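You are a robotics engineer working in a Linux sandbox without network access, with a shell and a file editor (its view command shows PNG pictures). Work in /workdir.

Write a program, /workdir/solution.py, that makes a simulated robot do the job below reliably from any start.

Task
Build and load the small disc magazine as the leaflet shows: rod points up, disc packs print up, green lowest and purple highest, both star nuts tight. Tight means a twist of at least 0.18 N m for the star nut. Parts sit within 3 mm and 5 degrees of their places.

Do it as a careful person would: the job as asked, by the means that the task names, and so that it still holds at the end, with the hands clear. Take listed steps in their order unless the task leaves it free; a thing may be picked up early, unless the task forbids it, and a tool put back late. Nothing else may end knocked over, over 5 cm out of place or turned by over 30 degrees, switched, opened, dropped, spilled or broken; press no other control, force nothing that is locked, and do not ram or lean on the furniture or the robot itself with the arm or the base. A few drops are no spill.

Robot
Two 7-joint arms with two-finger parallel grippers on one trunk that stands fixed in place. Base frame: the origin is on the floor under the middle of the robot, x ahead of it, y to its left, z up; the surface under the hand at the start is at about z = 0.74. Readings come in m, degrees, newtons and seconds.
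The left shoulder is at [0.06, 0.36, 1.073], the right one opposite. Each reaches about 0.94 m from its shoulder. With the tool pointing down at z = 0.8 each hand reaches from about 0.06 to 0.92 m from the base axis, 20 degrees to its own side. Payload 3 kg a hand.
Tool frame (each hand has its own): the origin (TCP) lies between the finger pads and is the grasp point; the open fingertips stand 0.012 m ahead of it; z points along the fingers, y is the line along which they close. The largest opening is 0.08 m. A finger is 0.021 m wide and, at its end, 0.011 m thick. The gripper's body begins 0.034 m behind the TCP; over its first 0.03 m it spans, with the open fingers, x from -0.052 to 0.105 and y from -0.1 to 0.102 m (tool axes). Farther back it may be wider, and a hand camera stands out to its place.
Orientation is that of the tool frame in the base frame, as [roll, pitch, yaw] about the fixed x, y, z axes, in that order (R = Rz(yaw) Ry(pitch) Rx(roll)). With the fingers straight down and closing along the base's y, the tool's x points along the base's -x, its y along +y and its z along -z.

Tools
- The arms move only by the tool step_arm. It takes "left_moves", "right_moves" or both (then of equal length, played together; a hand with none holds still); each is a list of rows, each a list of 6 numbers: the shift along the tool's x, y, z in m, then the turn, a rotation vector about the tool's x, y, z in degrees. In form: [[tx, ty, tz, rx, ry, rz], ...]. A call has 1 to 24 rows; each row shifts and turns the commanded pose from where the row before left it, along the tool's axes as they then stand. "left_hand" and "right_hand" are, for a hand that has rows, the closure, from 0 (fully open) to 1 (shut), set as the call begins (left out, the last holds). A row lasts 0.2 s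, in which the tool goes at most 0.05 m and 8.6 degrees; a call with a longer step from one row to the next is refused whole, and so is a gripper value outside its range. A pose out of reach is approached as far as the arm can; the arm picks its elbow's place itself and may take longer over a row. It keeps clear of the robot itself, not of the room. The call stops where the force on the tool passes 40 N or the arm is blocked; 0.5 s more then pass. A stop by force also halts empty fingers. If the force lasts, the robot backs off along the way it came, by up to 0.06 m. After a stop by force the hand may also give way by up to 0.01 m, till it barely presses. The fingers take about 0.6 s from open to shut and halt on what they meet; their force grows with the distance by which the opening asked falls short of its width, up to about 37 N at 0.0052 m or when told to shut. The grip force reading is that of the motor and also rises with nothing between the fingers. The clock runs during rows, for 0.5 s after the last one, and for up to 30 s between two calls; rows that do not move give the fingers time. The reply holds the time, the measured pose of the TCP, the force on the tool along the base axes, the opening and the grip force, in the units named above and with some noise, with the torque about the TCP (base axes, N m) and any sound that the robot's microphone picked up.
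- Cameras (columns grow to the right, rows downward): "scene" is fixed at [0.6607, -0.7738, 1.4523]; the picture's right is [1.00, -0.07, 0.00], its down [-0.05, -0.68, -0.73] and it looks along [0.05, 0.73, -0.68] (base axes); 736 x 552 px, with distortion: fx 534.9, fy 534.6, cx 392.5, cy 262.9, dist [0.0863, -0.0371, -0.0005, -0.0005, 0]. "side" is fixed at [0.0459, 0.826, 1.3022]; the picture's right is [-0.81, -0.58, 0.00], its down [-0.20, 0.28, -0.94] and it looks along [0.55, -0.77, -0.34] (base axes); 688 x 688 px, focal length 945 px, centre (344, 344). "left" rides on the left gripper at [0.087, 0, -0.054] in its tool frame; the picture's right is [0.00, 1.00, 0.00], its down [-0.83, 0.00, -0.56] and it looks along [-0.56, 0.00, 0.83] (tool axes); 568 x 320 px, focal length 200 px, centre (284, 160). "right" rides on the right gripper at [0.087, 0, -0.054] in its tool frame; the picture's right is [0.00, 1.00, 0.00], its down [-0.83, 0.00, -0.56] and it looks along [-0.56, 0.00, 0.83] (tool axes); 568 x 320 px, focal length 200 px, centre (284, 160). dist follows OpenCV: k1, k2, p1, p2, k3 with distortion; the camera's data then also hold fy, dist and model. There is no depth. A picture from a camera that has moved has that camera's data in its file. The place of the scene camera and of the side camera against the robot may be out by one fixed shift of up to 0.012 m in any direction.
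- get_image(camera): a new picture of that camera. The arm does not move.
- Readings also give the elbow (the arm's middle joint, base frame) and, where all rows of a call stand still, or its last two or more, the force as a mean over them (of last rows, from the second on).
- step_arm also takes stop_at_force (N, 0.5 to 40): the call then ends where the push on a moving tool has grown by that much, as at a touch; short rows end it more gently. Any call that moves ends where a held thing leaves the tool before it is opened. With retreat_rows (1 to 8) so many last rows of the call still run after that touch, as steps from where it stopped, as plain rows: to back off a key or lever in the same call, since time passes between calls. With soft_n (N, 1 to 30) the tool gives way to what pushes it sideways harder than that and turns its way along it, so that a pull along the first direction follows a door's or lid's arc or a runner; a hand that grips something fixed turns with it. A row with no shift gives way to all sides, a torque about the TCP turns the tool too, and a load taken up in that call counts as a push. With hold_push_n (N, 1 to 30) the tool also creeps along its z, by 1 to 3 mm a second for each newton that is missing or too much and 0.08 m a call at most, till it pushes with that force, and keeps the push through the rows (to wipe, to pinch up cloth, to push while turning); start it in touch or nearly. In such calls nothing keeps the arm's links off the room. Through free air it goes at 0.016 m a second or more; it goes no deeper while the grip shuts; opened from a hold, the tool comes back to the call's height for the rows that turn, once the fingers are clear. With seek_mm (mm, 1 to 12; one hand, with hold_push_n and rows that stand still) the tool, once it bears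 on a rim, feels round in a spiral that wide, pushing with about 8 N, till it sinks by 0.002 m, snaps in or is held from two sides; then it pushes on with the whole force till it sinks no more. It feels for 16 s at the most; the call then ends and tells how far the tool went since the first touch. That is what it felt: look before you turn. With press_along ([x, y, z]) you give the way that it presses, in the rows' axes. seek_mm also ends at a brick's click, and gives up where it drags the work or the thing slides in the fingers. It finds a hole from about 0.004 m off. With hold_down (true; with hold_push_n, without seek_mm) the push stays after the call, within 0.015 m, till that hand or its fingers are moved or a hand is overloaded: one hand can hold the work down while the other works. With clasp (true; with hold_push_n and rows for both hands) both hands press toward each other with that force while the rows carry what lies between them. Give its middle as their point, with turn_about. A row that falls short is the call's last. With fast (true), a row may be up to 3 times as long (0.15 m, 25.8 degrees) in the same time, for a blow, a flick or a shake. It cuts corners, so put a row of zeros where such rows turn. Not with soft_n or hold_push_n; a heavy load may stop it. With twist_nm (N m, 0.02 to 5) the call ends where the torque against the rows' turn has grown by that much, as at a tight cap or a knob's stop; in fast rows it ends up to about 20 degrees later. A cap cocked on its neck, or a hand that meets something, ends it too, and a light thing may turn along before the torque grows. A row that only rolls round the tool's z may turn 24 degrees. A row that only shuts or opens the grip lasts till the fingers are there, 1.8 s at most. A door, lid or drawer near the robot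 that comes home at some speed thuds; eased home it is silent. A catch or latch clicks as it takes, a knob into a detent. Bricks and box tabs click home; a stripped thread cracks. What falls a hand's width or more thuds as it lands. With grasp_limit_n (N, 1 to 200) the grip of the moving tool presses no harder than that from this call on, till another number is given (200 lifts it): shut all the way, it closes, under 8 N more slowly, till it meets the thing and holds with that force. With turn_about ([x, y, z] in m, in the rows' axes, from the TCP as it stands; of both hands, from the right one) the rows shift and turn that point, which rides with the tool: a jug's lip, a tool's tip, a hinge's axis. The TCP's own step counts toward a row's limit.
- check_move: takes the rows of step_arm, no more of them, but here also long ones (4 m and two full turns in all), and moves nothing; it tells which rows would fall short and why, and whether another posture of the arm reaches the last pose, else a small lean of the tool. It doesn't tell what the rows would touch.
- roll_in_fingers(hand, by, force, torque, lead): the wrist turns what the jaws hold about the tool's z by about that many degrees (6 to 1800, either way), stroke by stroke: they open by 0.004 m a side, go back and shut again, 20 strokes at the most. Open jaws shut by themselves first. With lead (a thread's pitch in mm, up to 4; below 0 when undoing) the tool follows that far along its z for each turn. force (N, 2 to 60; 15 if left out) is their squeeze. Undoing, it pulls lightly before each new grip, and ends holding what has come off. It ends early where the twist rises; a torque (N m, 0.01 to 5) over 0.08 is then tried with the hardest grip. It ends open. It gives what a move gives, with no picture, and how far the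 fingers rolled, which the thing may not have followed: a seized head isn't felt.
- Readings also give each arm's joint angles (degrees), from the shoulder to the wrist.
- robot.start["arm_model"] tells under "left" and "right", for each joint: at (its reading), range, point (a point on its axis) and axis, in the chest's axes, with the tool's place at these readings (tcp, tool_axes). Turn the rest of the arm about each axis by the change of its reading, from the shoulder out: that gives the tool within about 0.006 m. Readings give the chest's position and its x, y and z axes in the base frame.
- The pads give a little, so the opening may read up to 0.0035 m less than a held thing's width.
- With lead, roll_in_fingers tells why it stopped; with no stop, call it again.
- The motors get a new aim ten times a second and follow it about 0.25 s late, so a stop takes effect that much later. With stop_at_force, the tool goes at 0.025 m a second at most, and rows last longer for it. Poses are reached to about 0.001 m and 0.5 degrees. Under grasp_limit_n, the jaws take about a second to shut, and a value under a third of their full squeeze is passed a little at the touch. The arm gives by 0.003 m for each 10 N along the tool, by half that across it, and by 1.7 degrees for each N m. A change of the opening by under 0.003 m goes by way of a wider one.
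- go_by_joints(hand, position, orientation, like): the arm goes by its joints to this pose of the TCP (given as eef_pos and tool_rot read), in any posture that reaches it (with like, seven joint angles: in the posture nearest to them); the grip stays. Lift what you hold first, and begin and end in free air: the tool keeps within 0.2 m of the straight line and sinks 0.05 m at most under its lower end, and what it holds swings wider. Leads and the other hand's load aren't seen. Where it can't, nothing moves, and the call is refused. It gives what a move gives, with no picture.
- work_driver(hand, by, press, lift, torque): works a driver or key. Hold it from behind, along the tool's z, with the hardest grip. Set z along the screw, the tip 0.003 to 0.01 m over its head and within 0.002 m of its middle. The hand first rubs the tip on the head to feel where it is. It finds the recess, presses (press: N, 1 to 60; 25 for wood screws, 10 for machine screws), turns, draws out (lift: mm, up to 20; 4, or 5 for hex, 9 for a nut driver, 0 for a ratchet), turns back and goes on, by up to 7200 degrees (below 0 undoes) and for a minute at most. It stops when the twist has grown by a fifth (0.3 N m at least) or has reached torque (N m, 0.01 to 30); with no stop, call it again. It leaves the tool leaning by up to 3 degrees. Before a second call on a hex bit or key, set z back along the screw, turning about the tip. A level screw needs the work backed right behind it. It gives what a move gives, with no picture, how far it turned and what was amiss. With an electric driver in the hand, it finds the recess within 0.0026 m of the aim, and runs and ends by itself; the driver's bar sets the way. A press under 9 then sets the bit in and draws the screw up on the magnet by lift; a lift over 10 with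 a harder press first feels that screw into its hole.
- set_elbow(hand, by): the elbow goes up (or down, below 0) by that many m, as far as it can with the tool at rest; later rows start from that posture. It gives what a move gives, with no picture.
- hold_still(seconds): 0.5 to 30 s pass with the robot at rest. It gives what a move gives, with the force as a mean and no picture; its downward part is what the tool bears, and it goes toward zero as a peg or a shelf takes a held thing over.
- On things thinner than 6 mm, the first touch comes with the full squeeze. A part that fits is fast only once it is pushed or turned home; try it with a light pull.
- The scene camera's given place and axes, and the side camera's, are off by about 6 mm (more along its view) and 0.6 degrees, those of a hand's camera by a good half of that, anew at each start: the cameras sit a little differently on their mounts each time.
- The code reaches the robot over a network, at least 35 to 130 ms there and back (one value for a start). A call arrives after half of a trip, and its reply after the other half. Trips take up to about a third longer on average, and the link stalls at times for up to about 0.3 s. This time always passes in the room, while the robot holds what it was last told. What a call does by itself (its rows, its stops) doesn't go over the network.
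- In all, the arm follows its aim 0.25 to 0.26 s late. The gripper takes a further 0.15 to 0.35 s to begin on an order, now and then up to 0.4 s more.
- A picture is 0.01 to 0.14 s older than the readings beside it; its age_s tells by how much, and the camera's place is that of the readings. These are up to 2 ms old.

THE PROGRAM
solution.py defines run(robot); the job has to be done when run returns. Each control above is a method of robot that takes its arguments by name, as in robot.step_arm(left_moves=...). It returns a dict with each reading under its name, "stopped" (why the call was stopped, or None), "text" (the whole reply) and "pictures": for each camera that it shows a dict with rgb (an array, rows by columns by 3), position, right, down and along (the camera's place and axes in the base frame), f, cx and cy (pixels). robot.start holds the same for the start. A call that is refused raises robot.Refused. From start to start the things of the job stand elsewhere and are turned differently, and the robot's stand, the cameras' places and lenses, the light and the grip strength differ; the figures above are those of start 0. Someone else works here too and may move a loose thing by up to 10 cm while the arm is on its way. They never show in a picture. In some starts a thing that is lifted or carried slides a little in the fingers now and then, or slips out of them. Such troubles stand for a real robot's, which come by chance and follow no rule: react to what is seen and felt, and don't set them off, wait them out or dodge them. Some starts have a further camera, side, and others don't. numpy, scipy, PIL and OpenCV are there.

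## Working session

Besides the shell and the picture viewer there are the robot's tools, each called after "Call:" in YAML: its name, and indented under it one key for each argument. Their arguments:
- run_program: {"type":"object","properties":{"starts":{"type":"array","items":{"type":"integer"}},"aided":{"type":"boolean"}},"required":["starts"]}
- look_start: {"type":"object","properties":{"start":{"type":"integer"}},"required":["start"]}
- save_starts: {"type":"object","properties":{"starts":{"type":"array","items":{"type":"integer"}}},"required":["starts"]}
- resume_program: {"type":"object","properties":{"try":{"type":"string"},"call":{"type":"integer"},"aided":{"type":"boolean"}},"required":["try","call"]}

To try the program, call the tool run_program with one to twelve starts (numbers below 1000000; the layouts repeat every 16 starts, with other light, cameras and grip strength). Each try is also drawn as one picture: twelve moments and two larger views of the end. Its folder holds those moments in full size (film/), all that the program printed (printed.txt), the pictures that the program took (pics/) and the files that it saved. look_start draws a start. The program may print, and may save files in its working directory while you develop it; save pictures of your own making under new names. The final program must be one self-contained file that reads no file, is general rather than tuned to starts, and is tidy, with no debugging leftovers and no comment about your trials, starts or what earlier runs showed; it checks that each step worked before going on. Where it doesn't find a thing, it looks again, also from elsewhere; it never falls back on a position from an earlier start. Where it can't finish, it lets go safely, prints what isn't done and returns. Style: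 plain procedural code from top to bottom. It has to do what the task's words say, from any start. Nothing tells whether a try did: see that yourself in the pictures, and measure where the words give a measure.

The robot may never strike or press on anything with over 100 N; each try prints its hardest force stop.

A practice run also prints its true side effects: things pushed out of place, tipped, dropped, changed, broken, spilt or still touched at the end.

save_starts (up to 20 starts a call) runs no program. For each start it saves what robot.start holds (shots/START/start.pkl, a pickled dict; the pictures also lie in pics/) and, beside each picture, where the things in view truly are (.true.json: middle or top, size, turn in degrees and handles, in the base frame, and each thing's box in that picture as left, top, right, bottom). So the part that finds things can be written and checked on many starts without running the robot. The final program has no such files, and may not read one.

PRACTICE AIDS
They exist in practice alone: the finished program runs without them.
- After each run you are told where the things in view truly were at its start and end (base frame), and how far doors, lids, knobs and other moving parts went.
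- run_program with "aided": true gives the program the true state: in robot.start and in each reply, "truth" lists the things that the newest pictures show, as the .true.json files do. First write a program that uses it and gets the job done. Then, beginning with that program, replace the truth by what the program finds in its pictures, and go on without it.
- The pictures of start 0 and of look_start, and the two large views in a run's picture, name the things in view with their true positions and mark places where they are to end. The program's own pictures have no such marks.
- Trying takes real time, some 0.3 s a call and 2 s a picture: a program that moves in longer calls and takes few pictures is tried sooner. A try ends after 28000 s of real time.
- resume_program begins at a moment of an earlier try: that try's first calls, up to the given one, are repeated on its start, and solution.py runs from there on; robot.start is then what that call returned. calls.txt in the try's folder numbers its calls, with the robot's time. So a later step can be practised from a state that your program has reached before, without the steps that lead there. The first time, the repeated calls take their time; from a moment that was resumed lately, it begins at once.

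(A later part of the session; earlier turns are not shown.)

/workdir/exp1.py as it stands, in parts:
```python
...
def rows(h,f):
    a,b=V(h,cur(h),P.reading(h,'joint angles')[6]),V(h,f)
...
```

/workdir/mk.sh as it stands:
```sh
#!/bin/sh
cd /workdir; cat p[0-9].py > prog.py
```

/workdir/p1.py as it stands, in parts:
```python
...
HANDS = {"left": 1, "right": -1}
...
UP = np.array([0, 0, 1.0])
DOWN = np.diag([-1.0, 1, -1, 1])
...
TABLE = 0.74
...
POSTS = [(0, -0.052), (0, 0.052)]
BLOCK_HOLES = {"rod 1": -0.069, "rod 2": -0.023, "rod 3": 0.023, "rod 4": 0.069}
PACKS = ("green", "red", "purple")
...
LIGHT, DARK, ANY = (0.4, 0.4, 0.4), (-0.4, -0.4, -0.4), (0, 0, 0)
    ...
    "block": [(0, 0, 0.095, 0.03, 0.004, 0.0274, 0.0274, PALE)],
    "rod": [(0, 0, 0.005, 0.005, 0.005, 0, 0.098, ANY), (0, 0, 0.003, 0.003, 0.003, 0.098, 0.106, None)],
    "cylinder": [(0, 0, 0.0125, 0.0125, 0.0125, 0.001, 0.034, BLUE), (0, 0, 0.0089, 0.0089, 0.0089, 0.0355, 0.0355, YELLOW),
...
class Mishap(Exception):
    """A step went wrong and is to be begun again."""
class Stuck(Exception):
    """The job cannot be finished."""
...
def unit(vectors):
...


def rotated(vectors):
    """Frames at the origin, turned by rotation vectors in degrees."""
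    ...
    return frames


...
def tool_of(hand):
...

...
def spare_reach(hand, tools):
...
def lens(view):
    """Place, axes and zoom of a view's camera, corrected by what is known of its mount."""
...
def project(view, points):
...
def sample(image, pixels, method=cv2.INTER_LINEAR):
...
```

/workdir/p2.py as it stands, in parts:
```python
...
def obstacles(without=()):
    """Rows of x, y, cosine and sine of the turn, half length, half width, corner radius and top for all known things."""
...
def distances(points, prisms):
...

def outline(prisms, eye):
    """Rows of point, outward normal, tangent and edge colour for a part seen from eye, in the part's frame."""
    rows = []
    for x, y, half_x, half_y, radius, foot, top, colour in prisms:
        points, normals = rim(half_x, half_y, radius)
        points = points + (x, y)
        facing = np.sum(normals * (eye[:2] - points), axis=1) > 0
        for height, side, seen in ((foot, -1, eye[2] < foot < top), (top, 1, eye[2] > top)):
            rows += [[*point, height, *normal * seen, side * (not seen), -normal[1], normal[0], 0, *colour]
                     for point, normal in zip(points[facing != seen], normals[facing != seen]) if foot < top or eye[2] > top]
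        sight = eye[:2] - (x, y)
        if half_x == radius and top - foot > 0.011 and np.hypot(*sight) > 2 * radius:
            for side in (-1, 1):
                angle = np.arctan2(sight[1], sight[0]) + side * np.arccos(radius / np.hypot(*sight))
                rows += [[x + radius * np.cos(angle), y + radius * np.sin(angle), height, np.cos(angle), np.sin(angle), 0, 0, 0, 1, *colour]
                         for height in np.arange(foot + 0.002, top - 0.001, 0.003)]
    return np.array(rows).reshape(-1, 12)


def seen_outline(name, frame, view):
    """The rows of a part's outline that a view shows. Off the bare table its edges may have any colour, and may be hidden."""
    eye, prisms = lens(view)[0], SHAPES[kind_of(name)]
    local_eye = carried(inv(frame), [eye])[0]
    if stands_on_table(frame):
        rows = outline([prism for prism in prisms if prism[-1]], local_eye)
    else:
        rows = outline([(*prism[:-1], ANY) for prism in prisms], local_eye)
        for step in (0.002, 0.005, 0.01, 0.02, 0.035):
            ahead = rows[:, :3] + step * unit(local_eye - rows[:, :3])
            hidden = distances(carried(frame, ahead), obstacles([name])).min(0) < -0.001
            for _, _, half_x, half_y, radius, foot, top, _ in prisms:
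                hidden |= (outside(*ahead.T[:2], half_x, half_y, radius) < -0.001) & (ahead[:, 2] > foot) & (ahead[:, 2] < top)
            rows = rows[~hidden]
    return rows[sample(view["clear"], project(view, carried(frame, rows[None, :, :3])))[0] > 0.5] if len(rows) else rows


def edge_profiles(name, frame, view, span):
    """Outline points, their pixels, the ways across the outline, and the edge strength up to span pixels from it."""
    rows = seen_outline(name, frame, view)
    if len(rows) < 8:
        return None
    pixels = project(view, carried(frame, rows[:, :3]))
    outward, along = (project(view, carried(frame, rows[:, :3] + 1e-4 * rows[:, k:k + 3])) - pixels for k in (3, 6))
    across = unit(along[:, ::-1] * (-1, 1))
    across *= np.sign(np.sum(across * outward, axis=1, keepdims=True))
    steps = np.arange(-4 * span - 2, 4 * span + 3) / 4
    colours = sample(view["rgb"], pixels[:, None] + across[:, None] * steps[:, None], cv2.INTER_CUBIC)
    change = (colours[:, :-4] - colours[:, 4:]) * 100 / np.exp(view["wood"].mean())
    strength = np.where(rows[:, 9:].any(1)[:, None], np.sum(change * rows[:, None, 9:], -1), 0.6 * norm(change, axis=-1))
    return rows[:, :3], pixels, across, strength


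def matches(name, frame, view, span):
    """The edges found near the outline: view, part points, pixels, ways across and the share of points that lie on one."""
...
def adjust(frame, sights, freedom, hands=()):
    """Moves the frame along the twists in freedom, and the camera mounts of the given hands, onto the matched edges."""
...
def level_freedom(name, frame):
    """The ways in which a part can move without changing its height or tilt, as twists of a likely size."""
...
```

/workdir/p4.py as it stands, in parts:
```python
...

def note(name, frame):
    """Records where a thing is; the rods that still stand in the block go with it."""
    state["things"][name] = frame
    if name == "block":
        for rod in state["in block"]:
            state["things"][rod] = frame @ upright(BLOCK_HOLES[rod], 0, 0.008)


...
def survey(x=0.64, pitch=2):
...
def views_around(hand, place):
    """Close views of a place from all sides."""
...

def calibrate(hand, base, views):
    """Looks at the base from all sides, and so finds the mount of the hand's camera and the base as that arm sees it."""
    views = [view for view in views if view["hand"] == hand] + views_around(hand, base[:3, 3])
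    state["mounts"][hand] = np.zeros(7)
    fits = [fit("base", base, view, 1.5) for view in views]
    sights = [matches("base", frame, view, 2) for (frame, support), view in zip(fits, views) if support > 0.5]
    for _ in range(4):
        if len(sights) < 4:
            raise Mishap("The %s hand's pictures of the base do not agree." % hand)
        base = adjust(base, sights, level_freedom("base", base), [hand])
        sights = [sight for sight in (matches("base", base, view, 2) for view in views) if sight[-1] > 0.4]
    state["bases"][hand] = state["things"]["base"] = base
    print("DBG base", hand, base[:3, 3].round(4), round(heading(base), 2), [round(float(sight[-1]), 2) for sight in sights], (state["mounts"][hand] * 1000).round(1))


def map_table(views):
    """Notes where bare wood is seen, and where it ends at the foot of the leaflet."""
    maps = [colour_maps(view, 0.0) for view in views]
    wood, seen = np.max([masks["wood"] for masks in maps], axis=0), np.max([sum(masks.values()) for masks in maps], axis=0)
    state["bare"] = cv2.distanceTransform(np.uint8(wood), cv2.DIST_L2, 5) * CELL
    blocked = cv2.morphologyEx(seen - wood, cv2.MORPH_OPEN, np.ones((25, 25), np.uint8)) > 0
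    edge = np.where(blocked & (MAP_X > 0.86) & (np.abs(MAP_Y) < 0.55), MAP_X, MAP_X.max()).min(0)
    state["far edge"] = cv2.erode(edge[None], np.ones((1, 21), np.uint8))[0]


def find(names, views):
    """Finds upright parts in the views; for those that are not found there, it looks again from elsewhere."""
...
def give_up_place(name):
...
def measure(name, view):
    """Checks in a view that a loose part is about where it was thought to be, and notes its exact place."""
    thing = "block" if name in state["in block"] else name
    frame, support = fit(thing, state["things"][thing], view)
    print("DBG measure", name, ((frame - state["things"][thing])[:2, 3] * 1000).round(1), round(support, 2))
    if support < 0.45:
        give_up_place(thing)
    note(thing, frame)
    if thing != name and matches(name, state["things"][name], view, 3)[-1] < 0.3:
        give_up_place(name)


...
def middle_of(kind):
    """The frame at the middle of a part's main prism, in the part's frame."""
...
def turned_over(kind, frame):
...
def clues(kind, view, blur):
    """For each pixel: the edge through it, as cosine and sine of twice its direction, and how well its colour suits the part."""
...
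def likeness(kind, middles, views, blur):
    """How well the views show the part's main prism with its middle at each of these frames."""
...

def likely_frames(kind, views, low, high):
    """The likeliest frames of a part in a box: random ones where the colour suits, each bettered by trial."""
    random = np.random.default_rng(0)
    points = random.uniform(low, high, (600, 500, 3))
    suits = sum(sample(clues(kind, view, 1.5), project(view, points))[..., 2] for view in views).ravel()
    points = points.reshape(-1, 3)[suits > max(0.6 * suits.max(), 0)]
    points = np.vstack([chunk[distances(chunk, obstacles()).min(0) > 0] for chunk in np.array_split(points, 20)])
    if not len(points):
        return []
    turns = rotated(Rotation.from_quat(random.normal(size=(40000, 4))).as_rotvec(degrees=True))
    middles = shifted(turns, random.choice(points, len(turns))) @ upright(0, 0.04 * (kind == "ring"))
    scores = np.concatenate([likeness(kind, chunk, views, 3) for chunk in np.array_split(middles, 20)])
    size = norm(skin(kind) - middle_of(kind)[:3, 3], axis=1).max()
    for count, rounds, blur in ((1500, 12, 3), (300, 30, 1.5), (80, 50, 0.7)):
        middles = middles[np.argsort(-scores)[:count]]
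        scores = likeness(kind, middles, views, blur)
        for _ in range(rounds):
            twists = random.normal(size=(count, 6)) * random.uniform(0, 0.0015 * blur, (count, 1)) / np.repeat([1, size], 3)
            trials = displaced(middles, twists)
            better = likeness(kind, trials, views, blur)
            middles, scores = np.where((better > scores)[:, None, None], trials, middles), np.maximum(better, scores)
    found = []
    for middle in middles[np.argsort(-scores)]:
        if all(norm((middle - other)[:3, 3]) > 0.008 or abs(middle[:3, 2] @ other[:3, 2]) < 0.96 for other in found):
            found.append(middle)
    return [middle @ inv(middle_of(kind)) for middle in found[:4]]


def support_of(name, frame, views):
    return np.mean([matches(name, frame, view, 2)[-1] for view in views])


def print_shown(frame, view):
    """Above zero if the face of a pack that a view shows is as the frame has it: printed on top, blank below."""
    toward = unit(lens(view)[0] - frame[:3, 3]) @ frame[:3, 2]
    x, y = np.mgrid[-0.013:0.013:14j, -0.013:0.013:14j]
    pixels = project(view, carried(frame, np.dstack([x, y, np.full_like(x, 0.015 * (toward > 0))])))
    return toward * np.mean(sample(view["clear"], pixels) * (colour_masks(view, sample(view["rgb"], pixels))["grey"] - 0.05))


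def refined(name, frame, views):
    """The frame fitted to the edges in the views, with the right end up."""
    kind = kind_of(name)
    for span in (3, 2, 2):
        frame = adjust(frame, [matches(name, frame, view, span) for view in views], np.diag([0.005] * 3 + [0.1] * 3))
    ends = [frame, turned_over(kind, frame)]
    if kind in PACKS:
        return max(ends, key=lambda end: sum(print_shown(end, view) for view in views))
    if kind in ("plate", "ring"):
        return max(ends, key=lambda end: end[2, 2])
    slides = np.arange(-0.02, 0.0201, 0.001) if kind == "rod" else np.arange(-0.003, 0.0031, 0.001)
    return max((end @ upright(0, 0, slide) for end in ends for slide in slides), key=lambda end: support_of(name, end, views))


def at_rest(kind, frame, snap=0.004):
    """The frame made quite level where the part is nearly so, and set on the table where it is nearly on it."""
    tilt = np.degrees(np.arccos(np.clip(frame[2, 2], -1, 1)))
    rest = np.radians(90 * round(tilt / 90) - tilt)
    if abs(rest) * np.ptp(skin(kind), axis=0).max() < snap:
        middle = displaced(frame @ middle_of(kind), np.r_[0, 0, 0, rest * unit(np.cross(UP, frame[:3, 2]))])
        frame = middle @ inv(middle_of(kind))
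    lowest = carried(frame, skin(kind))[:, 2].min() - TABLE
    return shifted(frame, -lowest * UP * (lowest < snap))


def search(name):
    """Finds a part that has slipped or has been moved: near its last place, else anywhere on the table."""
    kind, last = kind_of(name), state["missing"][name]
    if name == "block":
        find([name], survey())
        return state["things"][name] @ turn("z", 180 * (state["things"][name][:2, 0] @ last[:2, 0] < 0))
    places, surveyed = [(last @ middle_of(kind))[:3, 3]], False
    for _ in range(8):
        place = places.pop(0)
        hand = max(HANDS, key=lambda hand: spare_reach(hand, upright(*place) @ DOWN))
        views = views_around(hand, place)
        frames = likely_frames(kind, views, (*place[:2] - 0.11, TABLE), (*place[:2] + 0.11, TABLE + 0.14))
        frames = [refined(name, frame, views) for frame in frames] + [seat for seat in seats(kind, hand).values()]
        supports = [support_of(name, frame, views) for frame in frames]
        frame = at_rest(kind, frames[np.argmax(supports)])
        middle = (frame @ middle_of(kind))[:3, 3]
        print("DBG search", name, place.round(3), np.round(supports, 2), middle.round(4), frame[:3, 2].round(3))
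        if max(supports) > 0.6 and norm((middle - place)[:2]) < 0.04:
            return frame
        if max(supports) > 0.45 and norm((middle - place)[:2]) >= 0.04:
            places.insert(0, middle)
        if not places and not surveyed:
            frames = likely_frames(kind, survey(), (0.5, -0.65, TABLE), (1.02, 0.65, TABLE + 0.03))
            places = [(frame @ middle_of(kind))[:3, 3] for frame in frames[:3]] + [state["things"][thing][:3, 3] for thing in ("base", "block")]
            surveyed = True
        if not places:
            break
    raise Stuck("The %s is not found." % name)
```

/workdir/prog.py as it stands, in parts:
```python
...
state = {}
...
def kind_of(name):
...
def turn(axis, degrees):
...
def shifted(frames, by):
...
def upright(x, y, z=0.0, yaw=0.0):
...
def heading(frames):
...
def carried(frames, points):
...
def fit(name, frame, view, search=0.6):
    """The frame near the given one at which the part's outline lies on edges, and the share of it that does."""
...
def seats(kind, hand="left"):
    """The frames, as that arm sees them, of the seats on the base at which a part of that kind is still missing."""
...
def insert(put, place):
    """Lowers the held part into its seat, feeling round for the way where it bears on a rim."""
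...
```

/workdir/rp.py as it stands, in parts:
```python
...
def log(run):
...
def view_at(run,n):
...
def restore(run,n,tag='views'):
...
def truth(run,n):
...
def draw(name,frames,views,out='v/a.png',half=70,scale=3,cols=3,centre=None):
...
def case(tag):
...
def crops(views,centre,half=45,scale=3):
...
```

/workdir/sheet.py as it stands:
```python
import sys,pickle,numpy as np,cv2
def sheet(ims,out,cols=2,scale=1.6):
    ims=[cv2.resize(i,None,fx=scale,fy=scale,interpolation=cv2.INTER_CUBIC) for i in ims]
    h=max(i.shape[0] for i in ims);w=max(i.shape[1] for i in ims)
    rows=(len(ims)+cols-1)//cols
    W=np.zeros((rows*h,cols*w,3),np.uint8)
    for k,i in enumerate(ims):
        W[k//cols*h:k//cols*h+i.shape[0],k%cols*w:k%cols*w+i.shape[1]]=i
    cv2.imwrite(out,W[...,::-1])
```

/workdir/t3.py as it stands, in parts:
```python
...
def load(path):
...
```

View /workdir/v/a.png

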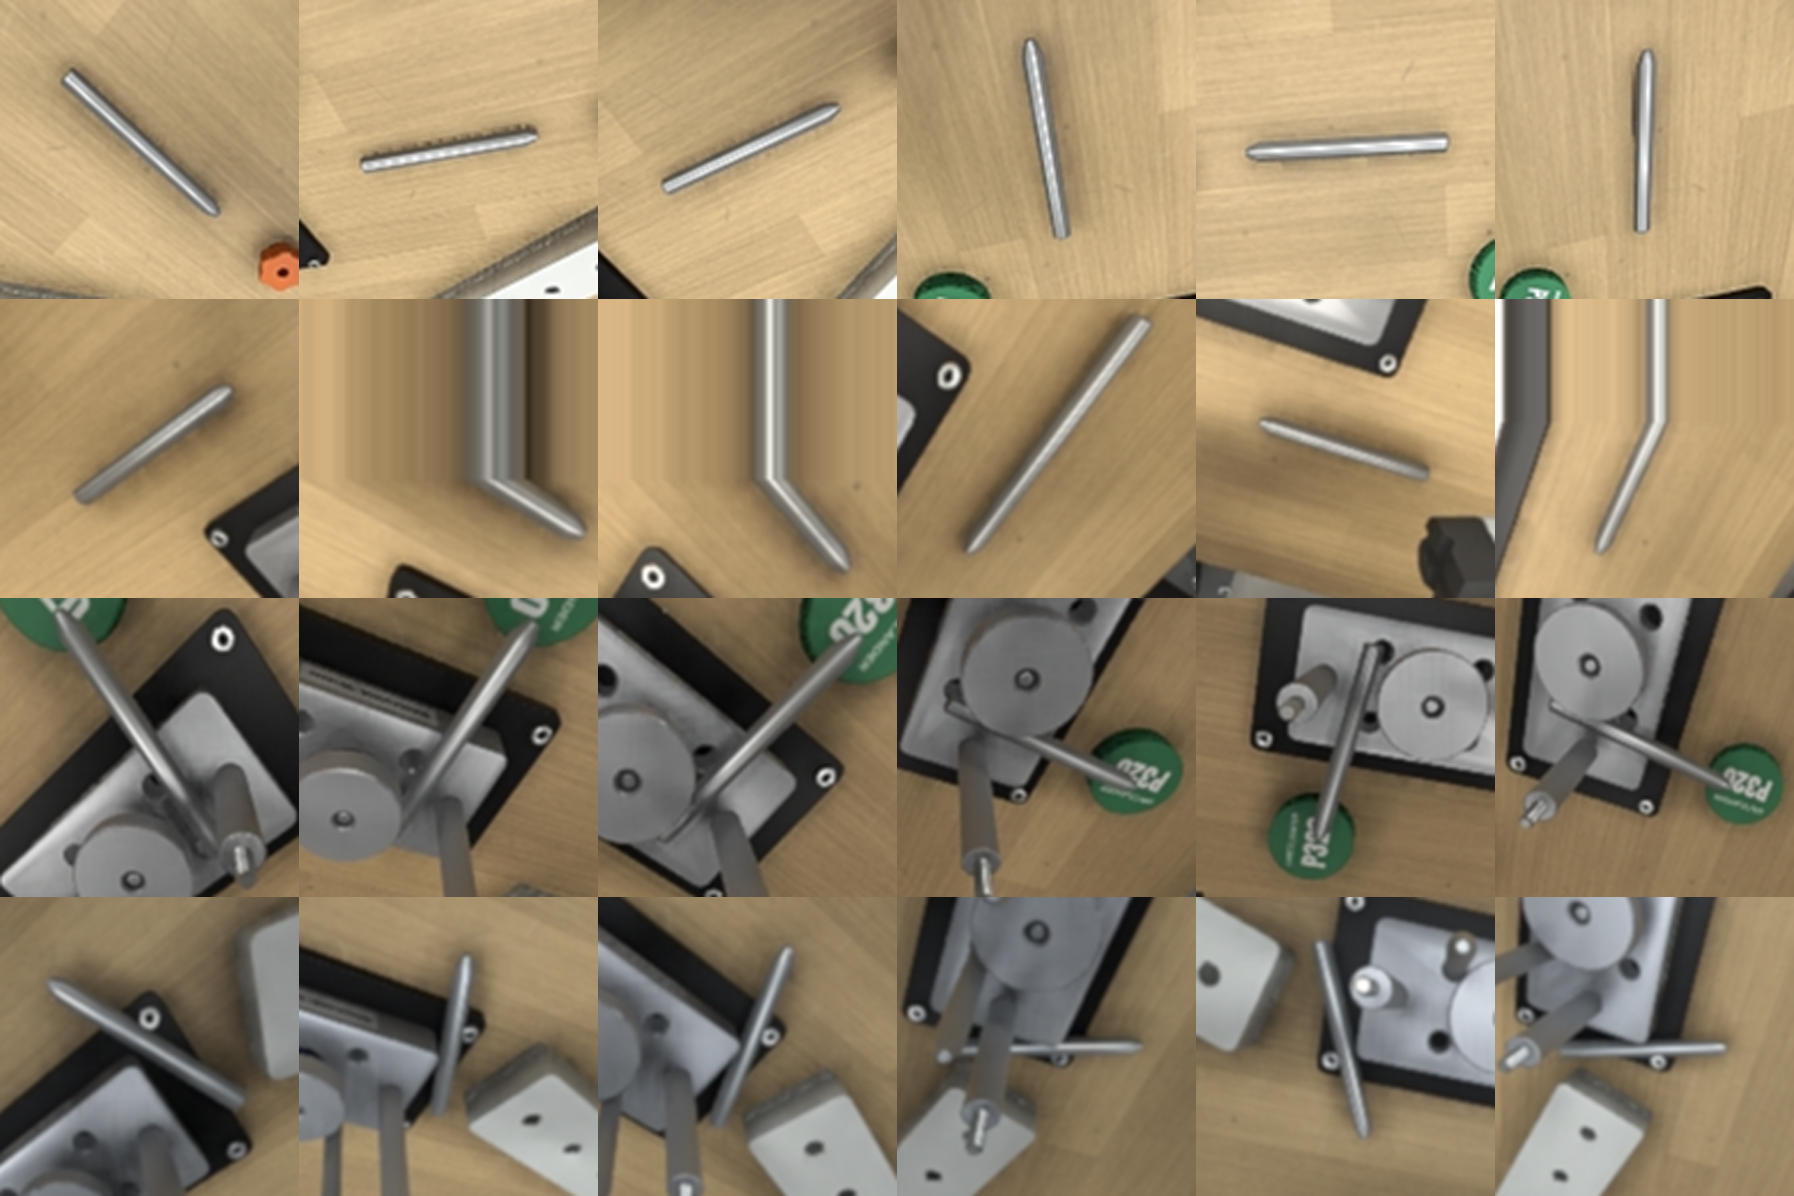

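```bash
cd /workdir && python - <<'E'
import re
s=open('p2.py').read()
s=s.replace('''    strength = np.where(rows[:, 9:].any(1)[:, None], np.sum(change * rows[:, None, 9:], -1), 0.6 * norm(change, axis=-1))
''','''    any_change = norm(change - DULL[0] * change.mean(-1, keepdims=True), axis=-1) * DULL[1]
    strength = np.where(rows[:, 9:].any(1)[:, None], np.sum(change * rows[:, None, 9:], -1), any_change)
''')
s=s.replace('def seen_outline','DULL=[0,0.6]\ndef seen_outline')
open('p2.py','w').write(s)
E
./mk.sh; cat > c3.py <<'E'
from rp import *
import os
from sheet import sheet
# truth frames for lying rods
def rod_truth(t,sign=1):
    a=np.radians(t['yaw']+90); d=np.array([np.cos(a),np.sin(a),0])
    F=shifted(turn('z',t['yaw']+90)@turn('y',90*sign),t['centre'])@upright(0,0,-.053); return F
tags=sorted(f[:-4] for f in os.listdir('cases'))
if __name__=='__main__':
  res={}
  for tag in tags:
    name,t,V=case(tag); hand=V[0]['hand']
    items=[]
    for k,F in state['things'].items():
        if kind_of(k)=='rod' and norm(F[:2,3]-V[2]['position'][:2])<.15: items.append(('block+' if k in state['in block'] else 'seat+',k,F))
        if k in('cylinder','plate') and k in state['fitted'] and (k=='plate' or 'plate' not in state['fitted']) and norm(F[:2,3]-V[2]['position'][:2])<.15: items.append((k+'+',k,F))
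    for kind in('rod','plate','cylinder'):
      for F in seats(kind,hand).values():
        if norm(F[:2,3]-V[2]['position'][:2])<.15 and not(t and norm(F[:2,3]-t['centre'][:2])<.01): items.append((kind+'-',kind+' 9',F))
    if kind_of(name)=='rod' and t and t['tilt']==90 and norm(np.array(t['centre'][:2])-V[2]['position'][:2])<.15: items.append(('lying+',name,rod_truth(t)))
    for D in ([0,.6],[.5,1],[.7,1],[.8,1.2],[.9,1.5]):
        prog.DULL[:]=D
        for lab,k,F in items:
            res.setdefault(lab,{}).setdefault(tuple(D),[]).extend(matches(k,F,v,2)[-1] for v in V if len(seen_outline(k,F,v))>25)
  for lab in sorted(res):
    print(lab,len(res[lab][(0,.6)]),*[np.percentile(x,[2,10,50,90,98]).round(2) for x in res[lab].values()])
E
python c3.py
```

```text
block+ 35 [0.07 0.12 0.66 0.78 0.8 ] [0.06 0.1  0.66 0.78 0.82] [0.01 0.1  0.67 0.8  0.83] [0.02 0.1  0.66 0.81 0.83] [0.02 0.1  0.67 0.79 0.82]
cylinder+ 6 [0.16 0.17 0.2  0.25 0.27] [0.16 0.17 0.19 0.23 0.24] [0.15 0.16 0.18 0.22 0.22] [0.13 0.15 0.18 0.22 0.22] [0.13 0.15 0.18 0.21 0.23]
cylinder- 6 [0.12 0.19 0.34 0.44 0.44] [0.1  0.18 0.34 0.39 0.41] [0.09 0.15 0.31 0.34 0.34] [0.08 0.11 0.28 0.31 0.32] [0.07 0.11 0.21 0.26 0.3 ]
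lying+ 78 [0.09 0.17 0.33 0.56 0.68] [0.12 0.18 0.35 0.56 0.66] [0.14 0.2  0.38 0.59 0.72] [0.2  0.24 0.42 0.62 0.78] [0.27 0.33 0.62 0.84 0.93]
plate+ 65 [0.62 0.7  0.83 0.9  0.94] [0.6  0.7  0.84 0.9  0.94] [0.57 0.66 0.81 0.9  0.93] [0.52 0.68 0.8  0.9  0.93] [0.39 0.59 0.73 0.88 0.91]
plate- 6 [0.19 0.24 0.32 0.39 0.41] [0.18 0.2  0.29 0.36 0.39] [0.07 0.11 0.24 0.29 0.29] [0.07 0.1  0.2  0.25 0.26] [0.08 0.1  0.16 0.23 0.25]
rod- 314 [0.09 0.13 0.24 0.39 0.49] [0.08 0.12 0.23 0.38 0.48] [0.04 0.08 0.19 0.34 0.45] [0.04 0.07 0.17 0.32 0.42] [0.03 0.06 0.14 0.3  0.43]
seat+ 74 [0.42 0.56 0.69 0.78 0.85] [0.42 0.55 0.69 0.78 0.85] [0.43 0.55 0.68 0.78 0.85] [0.41 0.56 0.67 0.77 0.85] [0.36 0.54 0.65 0.78 0.81]
```

```bash
cd /workdir && cat > c4.py <<'E'
from rp import *
from sheet import sheet
run='020_start53'; restore(run,126,'step'); v=view_at(run,128); v['raw']=log(run)[128][2]['pictures']['left']['rgb']
F0=state['things']['block']; F,s=fit('block',F0,v); print(F0[:2,3],heading(F0),F[:2,3],heading(F),s,[t for t in truth(run,128) if 'block' in t['name']])
draw('block',[F0,F],[v],'v/b.png',half=150,scale=2.2,cols=1)
a=cv2.imread('v/b.png')[...,::-1]
name,t,V=case('020_56_415')
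ims=[a]
from c3 import rod_truth
for sign in(1,-1):
    F=rod_truth(t,sign); p=carried(F,[(0,0,.1)])[0]; im=crops([V[3]],p,25,10)[0]; print(norm(p-V[3]['position'])); ims.append(im)
sheet(ims,'v/a.png',3,1)
E
python c4.py
```

```text
Traceback (most recent call last):
  File "/workdir/c4.py", line 3, in <module>
    run='020_start53'; restore(run,126,'step'); v=view_at(run,128); v['raw']=log(run)[128][2]['pictures']['left']['rgb']
                       ~~~~~~~^^^^^^^^^^^^^^^^
  File "/workdir/rp.py", line 18, in restore
    L=log(run); state.clear(); state.update(pickle.load(open('runs/%s/%s_%d.pkl'%(run,tag,n),'rb')))
                                                        ~~~~^^^^^^^^^^^^^^^^^^^^^^^^^^^^^^^^^^^^^^
FileNotFoundError: [Errno 2] No such file or directory: 'runs/020_start53/step_126.pkl'
```

View /workdir/v/a.png

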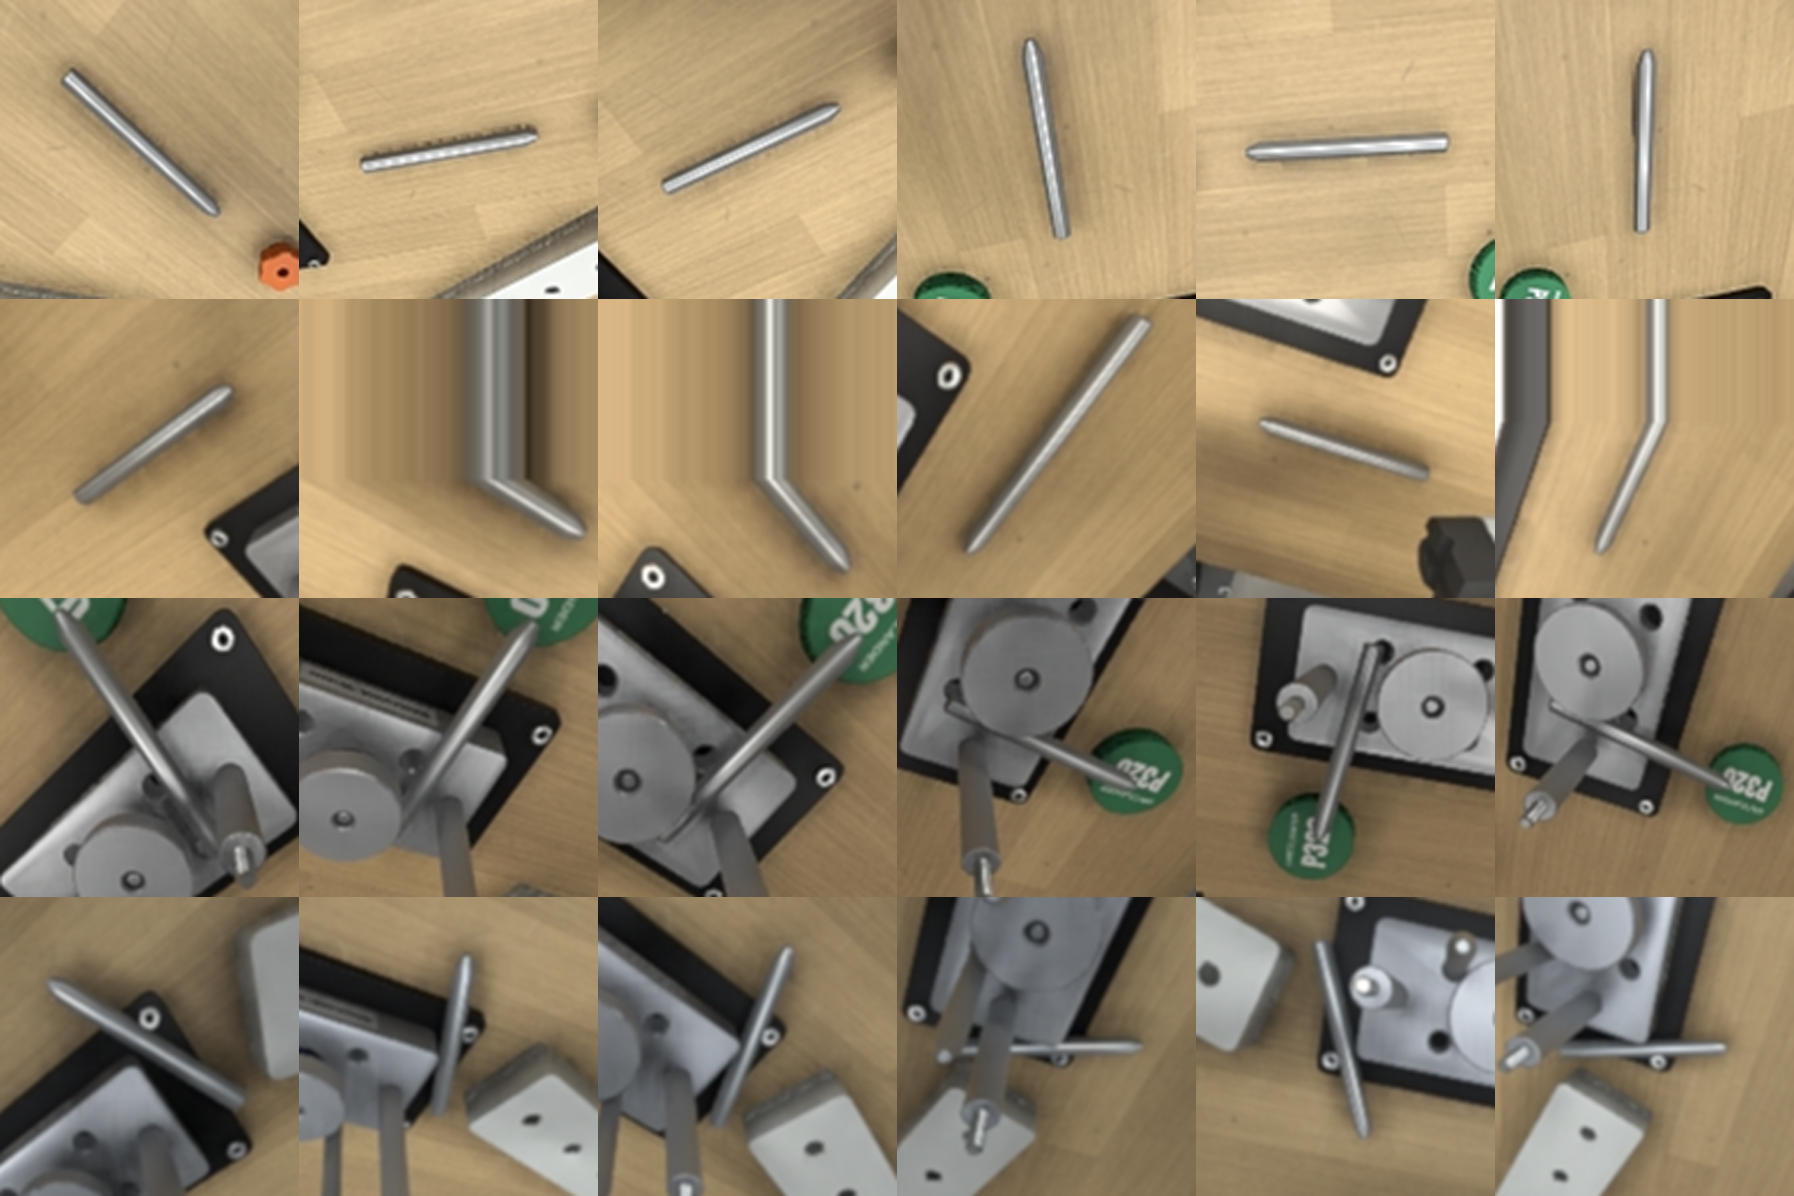

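```bash
cd /workdir && sed -i "s/restore(run,126,'step')/restore(run,126)/" c4.py && python c4.py
```

```text
[0.8363 0.281 ] 60.18459520698938 [0.8353 0.2789] 60.10018770405568 0.58 [{'name': 'rod block', 'centre': [0.851, 0.306, 0.754], 'size': [0.19, 0.06, 0.028], 'yaw': -120.0, 'tilt': 0, 'foot_top_z': [0.74, 0.768]}]
0.2462644716559821
0.25061562201905935
```

```bash
cd /workdir && grep -h "DBG measure" runs/020_start{48,49,52,55,56,57,62}/dbg.txt | awk '{k=$4; v=$NF; a[k]=a[k]" "v} END{for(k in a)print k,a[k]}' | cut -c1-420; grep -h "DBG seated" runs/020_*/dbg.txt | awk '{k=$4; v=$NF; a[k]=a[k]" "v} END{for(k in a)print k,a[k]}'; python - <<'E'
import cv2
a=cv2.imread('/workdir/v/a.png'); h,w=a.shape[:2]; cv2.imwrite('/workdir/v/a.png',a[:500,w//3:])
E
```

```text
rod  0.98 0.95 0.91 0.93 0.82 0.88 0.92 0.92 0.87 0.87 0.94 0.95 0.89 0.93 0.86 0.92 0.89 0.92 0.89 0.93 0.87 0.94 0.9 0.94 0.86 0.94 0.9 0.92 0.88 0.93 0.84 0.88 0.94 0.96 0.89 0.97 0.93 0.84 0.85 0.97 0.95 0.93 0.94 0.42 0.52 0.55 0.99 0.95 0.97 0.91 0.91 0.92 0.43 0.86 0.9 0.89 0.91 0.85 0.89 0.9 0.88 0.81 0.89 0.85 0.88 0.85 0.88 0.82 0.89 0.82 0.91 0.9
purple  1.0 1.0 1.0 1.0
nut  1.0 0.85 0.96 0.9 0.9 0.81 0.98 0.79 0.96 0.75 0.94 0.83 0.83 0.63 0.9 0.9 0.9 0.88 1.0 0.75 0.92 0.81 0.94 0.1
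red  1.0 1.0 0.92 1.0 1.0 1.0
plate  1.0 0.8 1.0 0.94 1.0 0.83 1.0 1.0 0.89 1.0 0.78 1.0 0.84 1.0 0.02 0.85 0.6 1.0 0.72 1.0 0.91
ring  1.0 1.0 1.0 1.0 1.0 1.0 1.0 1.0 1.0 0.94 1.0
cylinder  0.99 0.91 0.97 0.89 0.88 0.94 0.68 0.94 0.89 0.43 0.97 0.87 0.97 0.89 0.93 0.95 0.95 0.76 0.96 0.89 1.0 0.92
green  1.0 1.0 1.0 1.0 0.92 0.74
rod  0.68 0.57 0.37 0.76 0.58 0.65 0.61 0.66 0.79 0.67 0.67 0.16
nut  0.8 0.8 0.68
purple  0.75 0.77
red  0.73 0.73
plate  0.62 0.74 0.61 0.71 0.82 0.75 0.68
ring  0.99 0.77
cylinder  0.68 0.65 0.66 0.67 0.66 0.67
green  0.53 0.8
```

View /workdir/v/a.png

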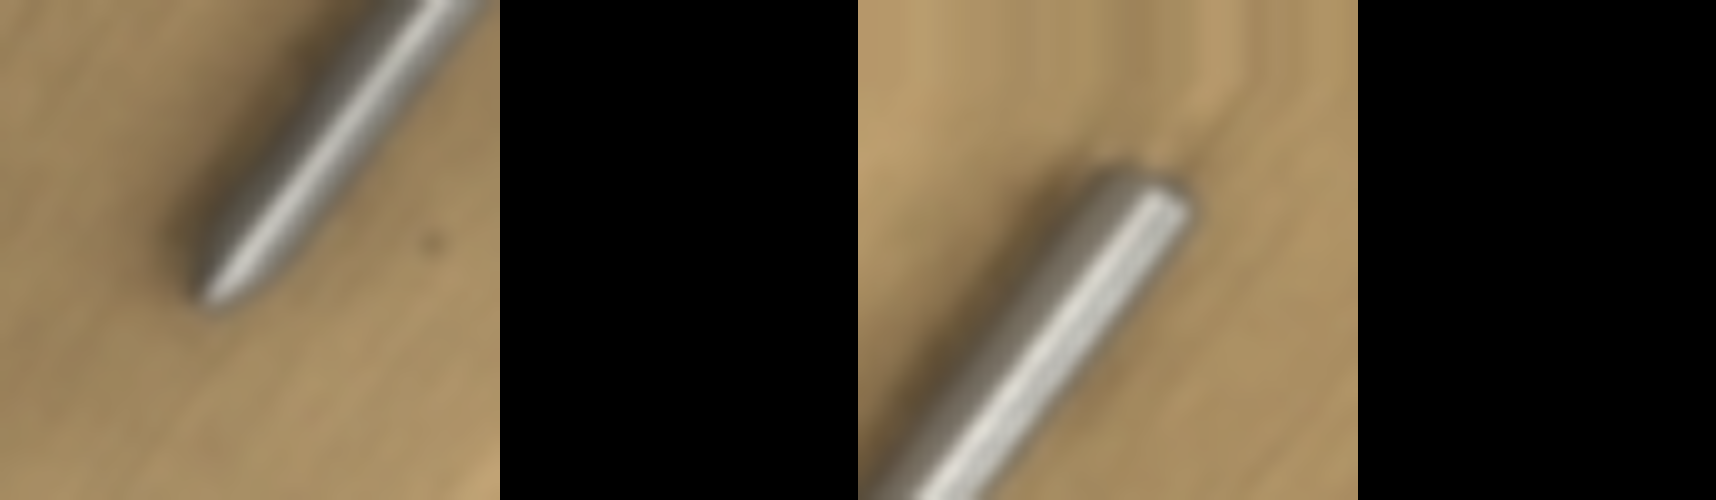

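```bash
cd /workdir && python - <<'E'
def sub(f,a,b):
    s=open(f).read(); assert s.count(a)==1,(f,a,s.count(a)); open(f,'w').write(s.replace(a,b))
sub('p1.py','''"rod": [(0, 0, 0.005, 0.005, 0.005, 0, 0.098, ANY), (0, 0, 0.003, 0.003, 0.003, 0.098, 0.106, None)],''','''"rod": [(0, 0, 0.005, 0.005, 0.005, 0, 0.106, ANY)],''')
sub('p1.py','''BLOCK_HOLES = {''','''ROD_TAPER = (0.096, 0.106), (1, 0.4)
BLOCK_HOLES = {''')
sub('p2.py','DULL=[0,0.6]\n','')
sub('p2.py','norm(change - DULL[0] * change.mean(-1, keepdims=True), axis=-1) * DULL[1]','1.4 * norm(change - 0.88 * change.mean(-1, keepdims=True), axis=-1)')
sub('p2.py','''            rows = rows[~hidden]
''','''            rows = rows[~hidden]
    if kind_of(name) == "rod":
        rows[:, :2] *= np.interp(rows[:, 2:3], *ROD_TAPER)
''')
s=open('p4.py').read()
a=s.index('def calibrate'); b=s.index('def map_table')
s=s[:a]+'''def calibrate(hand, base, views):
    """Looks at the base from all sides, and so finds the mount of the hand's camera and the base as that arm sees it."""
    views = [view for view in views if view["hand"] == hand] + views_around(hand, base[:3, 3])
    state["mounts"][hand] = np.zeros(7)
    for reach in (1.5, 0.5, 0.5, 0.2, 0.2):
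        fits = [(*fit("base", base, view, reach), view) for view in views]
        least = min(0.5, np.median([support for _, support, _ in fits]))
        sights = [matches("base", frame, view, 2) for frame, support, view in fits if support >= least]
        base = adjust(base, sights, level_freedom("base", base), [hand])
    print("DBG base", hand, base[:3, 3].round(4), round(heading(base), 2), round(support_of("base", base, views), 2), (state["mounts"][hand] * 1000).round(1))
    if support_of("base", base, views) < 0.6:
        raise Mishap("The %s hand's pictures of the base do not agree." % hand)
    state["bases"][hand] = state["things"]["base"] = base


'''+s[b:]
a=s.index('def likely_frames'); b=s.index('    scores = np.concatenate([likeness(kind, chunk')
s=s[:a]+'''def along_edges(points, views):
    """Frames at the points, with their z along the line that agrees best with the edges there in all views."""
    planes = 0
    for view in views:
        eye, axes, _ = lens(view)
        cos, sin, _ = sample(clues("rod", view, 3), project(view, points.reshape(200, -1, 3))).reshape(-1, 3).T
        angle = np.arctan2(sin, cos) / 2
        normals = unit(np.cross(points - eye, np.c_[-np.sin(angle), np.cos(angle)] @ axes[:, :2].T))
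        planes += np.hypot(cos, sin)[:, None, None] * normals[:, :, None] * normals[:, None]
    lines = np.linalg.eigh(planes)[1][..., 0]
    return shifted(rotated(180 * unit(lines + UP)), points)


def likely_frames(kind, views, low, high):
    """The likeliest frames of a part in a box: random ones where the colour suits, each bettered by trial."""
    random = np.random.default_rng(0)
    points = random.uniform(low, high, (600, 500, 3))
    suits = sum(sample(clues(kind, view, 1.5), project(view, points))[..., 2] for view in views).ravel()
    points = points.reshape(-1, 3)[suits > max(0.5 * suits.max(), 0)]
    points = np.vstack([chunk[distances(chunk, obstacles()).min(0) > 0.002] for chunk in np.array_split(points, 20)])
    if not len(points):
        return []
    points = random.choice(points, 40000)
    turns = rotated(Rotation.from_quat(random.normal(size=(len(points), 4))).as_rotvec(degrees=True))
    middles = along_edges(points, views) if kind == "rod" else shifted(turns, points) @ upright(0, 0.04 * (kind == "ring"))
'''+s[b:]
a=s.index('def support_of'); b=s.index('def print_shown')
s=s[:a]+s[b:]
a=s.index('def refined'); b=s.index('def at_rest')
s=s[:a]+'''def refined(name, frame, views):
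    """The frame fitted to the edges in the views, with the right end up."""
    kind = kind_of(name)
    frame = fit_all(name, frame, views, FREE)
    ends = [frame, turned_over(kind, frame)]
    if kind in PACKS:
        return max(ends, key=lambda end: sum(print_shown(end, view) for view in views))
    if kind in ("plate", "ring") or (kind == "rod" and abs(frame[2, 2]) > 0.9):
        ends = [max(ends, key=lambda end: end[2, 2])]
    slides = np.arange(-0.03, 0.0301, 0.002) if kind == "rod" else np.arange(-0.003, 0.0031, 0.001)
    ends = [max((end @ upright(0, 0, slide) for slide in slides), key=lambda end: support_of(name, end, views)) for end in ends]
    return max((fit_all(name, end, views, FREE) for end in ends), key=lambda end: support_of(name, end, views))


'''+s[b:]
a=s.index('def search(')
s=s[:a]+'''def likeliest(name, hand, views, place):
    """The frame near a place that the views support best, and that support. Seats and level rests are preferred."""
    kind = kind_of(name)
    free = [refined(name, frame, views) for frame in likely_frames(kind, views, (*place[:2] - 0.11, TABLE), (*place[:2] + 0.11, TABLE + 0.14))]
    level = [fit_all(name, frame, views, level_freedom(name, frame)) for frame in (at_rest(kind, frame, np.inf) for frame in free)]
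    homes = list(seats(kind, hand).values()) + ([block_hole(name)] if kind == "rod" else [])
    finds = [(support_of(name, frame, views) + bonus, frame) for frames, bonus in ((free, 0), (level, 0.03), (homes, 0.1)) for frame in frames]
    print("DBG supports", name, np.round([find[0] for find in finds], 2))
    return max(finds, key=lambda find: find[0])


def search(name):
    """Finds a part that has slipped or has been moved: near its last place, else anywhere on the table."""
    kind, last = kind_of(name), state["missing"][name]
    if name == "block":
        find([name], survey())
        return state["things"][name] @ turn("z", 180 * (state["things"][name][:2, 0] @ last[:2, 0] < 0))
    places, surveyed = [(last @ middle_of(kind))[:3, 3]], False
    for _ in range(8):
        place = places.pop(0)
        hand = max(HANDS, key=lambda hand: spare_reach(hand, upright(*place) @ DOWN))
        support, frame = likeliest(name, hand, views_around(hand, place), place)
        middle = (frame @ middle_of(kind))[:3, 3]
        print("DBG search", name, place.round(3), round(support, 2), middle.round(4), frame[:3, 2].round(3))
        if support > 0.6 and norm((middle - place)[:2]) < 0.04:
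            return frame
        if support > 0.45 and norm((middle - place)[:2]) >= 0.04:
            places.insert(0, middle)
        if not places and not surveyed:
            frames = likely_frames(kind, survey(), (0.5, -0.65, TABLE), (1.02, 0.65, TABLE + 0.03))
            places = [(frame @ middle_of(kind))[:3, 3] for frame in frames[:3]] + [state["things"][thing][:3, 3] for thing in ("base", "block")]
            surveyed = True
        if not places:
            break
    raise Stuck("The %s is not found." % name)
'''
s=s.replace('''def note(name, frame):''','''def block_hole(rod):
    return state["things"]["block"] @ upright(BLOCK_HOLES[rod], 0, 0.008)


def note(name, frame):''').replace('''state["things"][rod] = frame @ upright(BLOCK_HOLES[rod], 0, 0.008)''','''state["things"][rod] = block_hole(rod)''')
s=s.replace('''    if support < 0.45:
        give_up_place(thing)''','''    if support < (0.72 if thing == "block" else 0.45):
        give_up_place(thing)''')
open('p4.py','w').write(s)
open('p2.py','a').write('''

def fit_all(name, frame, views, freedom):
    """The frame moved, along the twists in freedom, onto the edges close by in all the views."""
    for span in (3, 2, 2):
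        frame = adjust(frame, [matches(name, frame, view, span) for view in views], freedom)
    return frame


def support_of(name, frame, views):
    return np.mean([matches(name, frame, view, 2)[-1] for view in views])
''')
sub('p2.py','''    for span in (3, 2, 2):
        frame = adjust(frame, [matches(name, frame, view, span)], freedom)
    return frame, matches(name, frame, view, 2)[-1]''','''    frame = fit_all(name, frame, [view], freedom)
    return frame, support_of(name, frame, [view])''')
sub('p2.py','''def outline(prisms, eye):''','''FREE = np.diag([0.005] * 3 + [0.1] * 3)


def outline(prisms, eye):''')
E
./mk.sh; cat > c5.py <<'E'
from rp import *
import os,sys,time,fnmatch
tags=sorted(f[:-4] for f in os.listdir('cases')); tags=[t for t in tags if any(fnmatch.fnmatch(t,p) for p in sys.argv[2:] or ['*'])]
msg=[]; prog.print=lambda *a:msg.append(a[-1])
for tag in tags:
    name,t,V=case(tag); kind=kind_of(name)
    if sys.argv[1]!='all' and kind not in sys.argv[1]: continue
    T=tool_of(V[0]['hand']); place=np.array(pickle.load(open('cases/%s.pkl'%tag,'rb'))['shots'][2][1][V[0]['hand']+'_eef_pos'])
    t0=time.time(); s,F=likeliest(name,V[0]['hand'],V,place); c=carried(F,[(0,0,{'rod':.053,'cylinder':.0245,'nut':.009,'plate':.007}.get(kind,middle_of(kind)[2,3]))])[0]
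    print(tag,name,'%.2f'%s,'err',((c-t['centre'])*1000).round().astype(int) if t else None,'tilt',round(np.degrees(np.arccos(np.clip(F[2,2],-1,1)))),t and t['tilt'],'dir',round(np.degrees(np.arctan2(F[1,2],F[0,2]))),t and t['yaw'],'off',t and int(1000*norm(place[:2]-t['centre'][:2])),msg[-1],'%ds'%(time.time()-t0),flush=True)
E
export OMP_NUM_THREADS=1; (python c5.py rod '020_4*' '020_5[3-6]*' > v/o1.txt 2>&1 &  python c5.py rod '020_57*' '020_6*' > v/o2.txt 2>&1; wait); cat v/o1.txt v/o2.txt
```

```text
020_49_258 rod 2 0.98 err [0 0 0] tilt 0 0 dir 0 -87.0 off 2 [0.5  0.48 0.4  0.48 0.49 0.5  0.44 0.5  0.29 0.2  0.33 0.24 0.98] 36s
020_53_140 rod 1 0.91 err [0 0 0] tilt 0 0 dir -55 -120.0 off 32 [0.74 0.83 0.91 0.49 0.76 0.54 0.65 0.66 0.2  0.19 0.21 0.14 0.19] 28s
020_55_126 rod 3 0.51 err [  3 -55  -4] tilt 91 90 dir -90 -96.0 off 49 [0.5  0.51 0.42 0.19 0.27 0.29 0.26 0.24 0.32 0.3  0.12] 29s
020_55_138 rod 3 0.58 err [ -7 -50  -6] tilt 91 90 dir 90 -96.0 off 50 [0.58 0.47 0.45 0.44 0.17 0.26 0.32 0.32 0.13] 22s
020_56_360 rod 3 0.76 err [1 0 0] tilt 90 90 dir 88 -2.0 off 35 [0.74 0.76 0.18 0.23 0.31 0.22] 17s
020_56_376 rod 3 0.80 err [ 1  0 -1] tilt 89 90 dir 88 -2.0 off 3 [0.8  0.78 0.21 0.3  0.22 0.17] 17s
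020_56_403 rod 3 0.61 err [ 59 105   0] tilt 90 90 dir 91 0.0 off 106 [0.59 0.39 0.5  0.48 0.05 0.37 0.6  0.61 0.15 0.24 0.24 0.19] 37s
020_56_415 rod 3 0.58 err [68 67 24] tilt 91 90 dir -90 0.0 off 109 [0.53 0.58 0.54 0.58 0.3  0.03 0.35 0.2  0.25 0.31 0.32 0.16] 37s
020_56_437 rod 3 0.73 err [ 323 -167   12] tilt 89 90 dir 94 0.0 off 284 [0.73 0.72 0.72 0.46 0.18 0.11 0.16 0.14] 25s
020_57_360 rod 3 0.64 err [ 0  1 -1] tilt 88 90 dir -158 -68.0 off 52 [0.64 0.61 0.35 0.41 0.56 0.33 0.19 0.32 0.22 0.35 0.23] 36s
020_57_375 rod 3 0.67 err [ 0  1 -1] tilt 88 90 dir -158 -68.0 off 61 [0.67 0.52 0.41 0.41 0.59 0.41 0.38 0.49 0.21 0.24 0.16] 31s
020_57_387 rod 3 0.61 err [ 0  1 -1] tilt 89 90 dir -158 -68.0 off 1 [0.61 0.57 0.53 0.35 0.27 0.21 0.2 ] 25s
020_57_399 rod 3 0.67 err [ 0  1 -1] tilt 88 90 dir -158 -68.0 off 55 [0.67 0.53 0.53 0.41 0.57 0.4  0.49 0.39 0.3  0.31 0.15] 34s
020_57_411 rod 3 0.64 err [ 0  1 -1] tilt 89 90 dir -158 -68.0 off 3 [0.64 0.55 0.54 0.3  0.28 0.21 0.22] 23s
020_57_423 rod 3 0.65 err [ 0  1 -1] tilt 89 90 dir -158 -68.0 off 48 [0.65 0.39 0.53 0.39 0.57 0.38 0.49 0.43 0.28 0.31 0.16] 35s
020_57_445 rod 3 0.54 err [  76 -111   -8] tilt 90 90 dir -90 -68.0 off 281 [0.44 0.37 0.32 0.33 0.18 0.1  0.12 0.54 0.13 0.17 0.12] 35s
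020_57_457 rod 3 0.53 err [  76 -111   -8] tilt 90 90 dir -90 -68.0 off 267 [0.39 0.39 0.37 0.53 0.18 0.17 0.2  0.14 0.19] 31s
020_62_170 rod 4 1.01 err [1 1 0] tilt 0 0 dir 0 -76.0 off 1 [0.52 0.51 0.51 0.5  0.69 0.59 0.6  0.59 0.2  0.26 0.24 0.21 1.01] 37s
020_62_353 rod 4 0.61 err [  57 -230    8] tilt 92 90 dir 88 2.0 off 123 [0.55 0.56 0.37 0.61 0.03 0.03 0.23 0.42 0.26 0.15 0.24 0.32 0.13] 38s
020_62_365 rod 4 0.44 err [  50 -209   32] tilt 91 90 dir -90 2.0 off 197 [0.44 0.39 0.41 0.22 0.19 0.21 0.25 0.18 0.36 0.27 0.1 ] 32s
```

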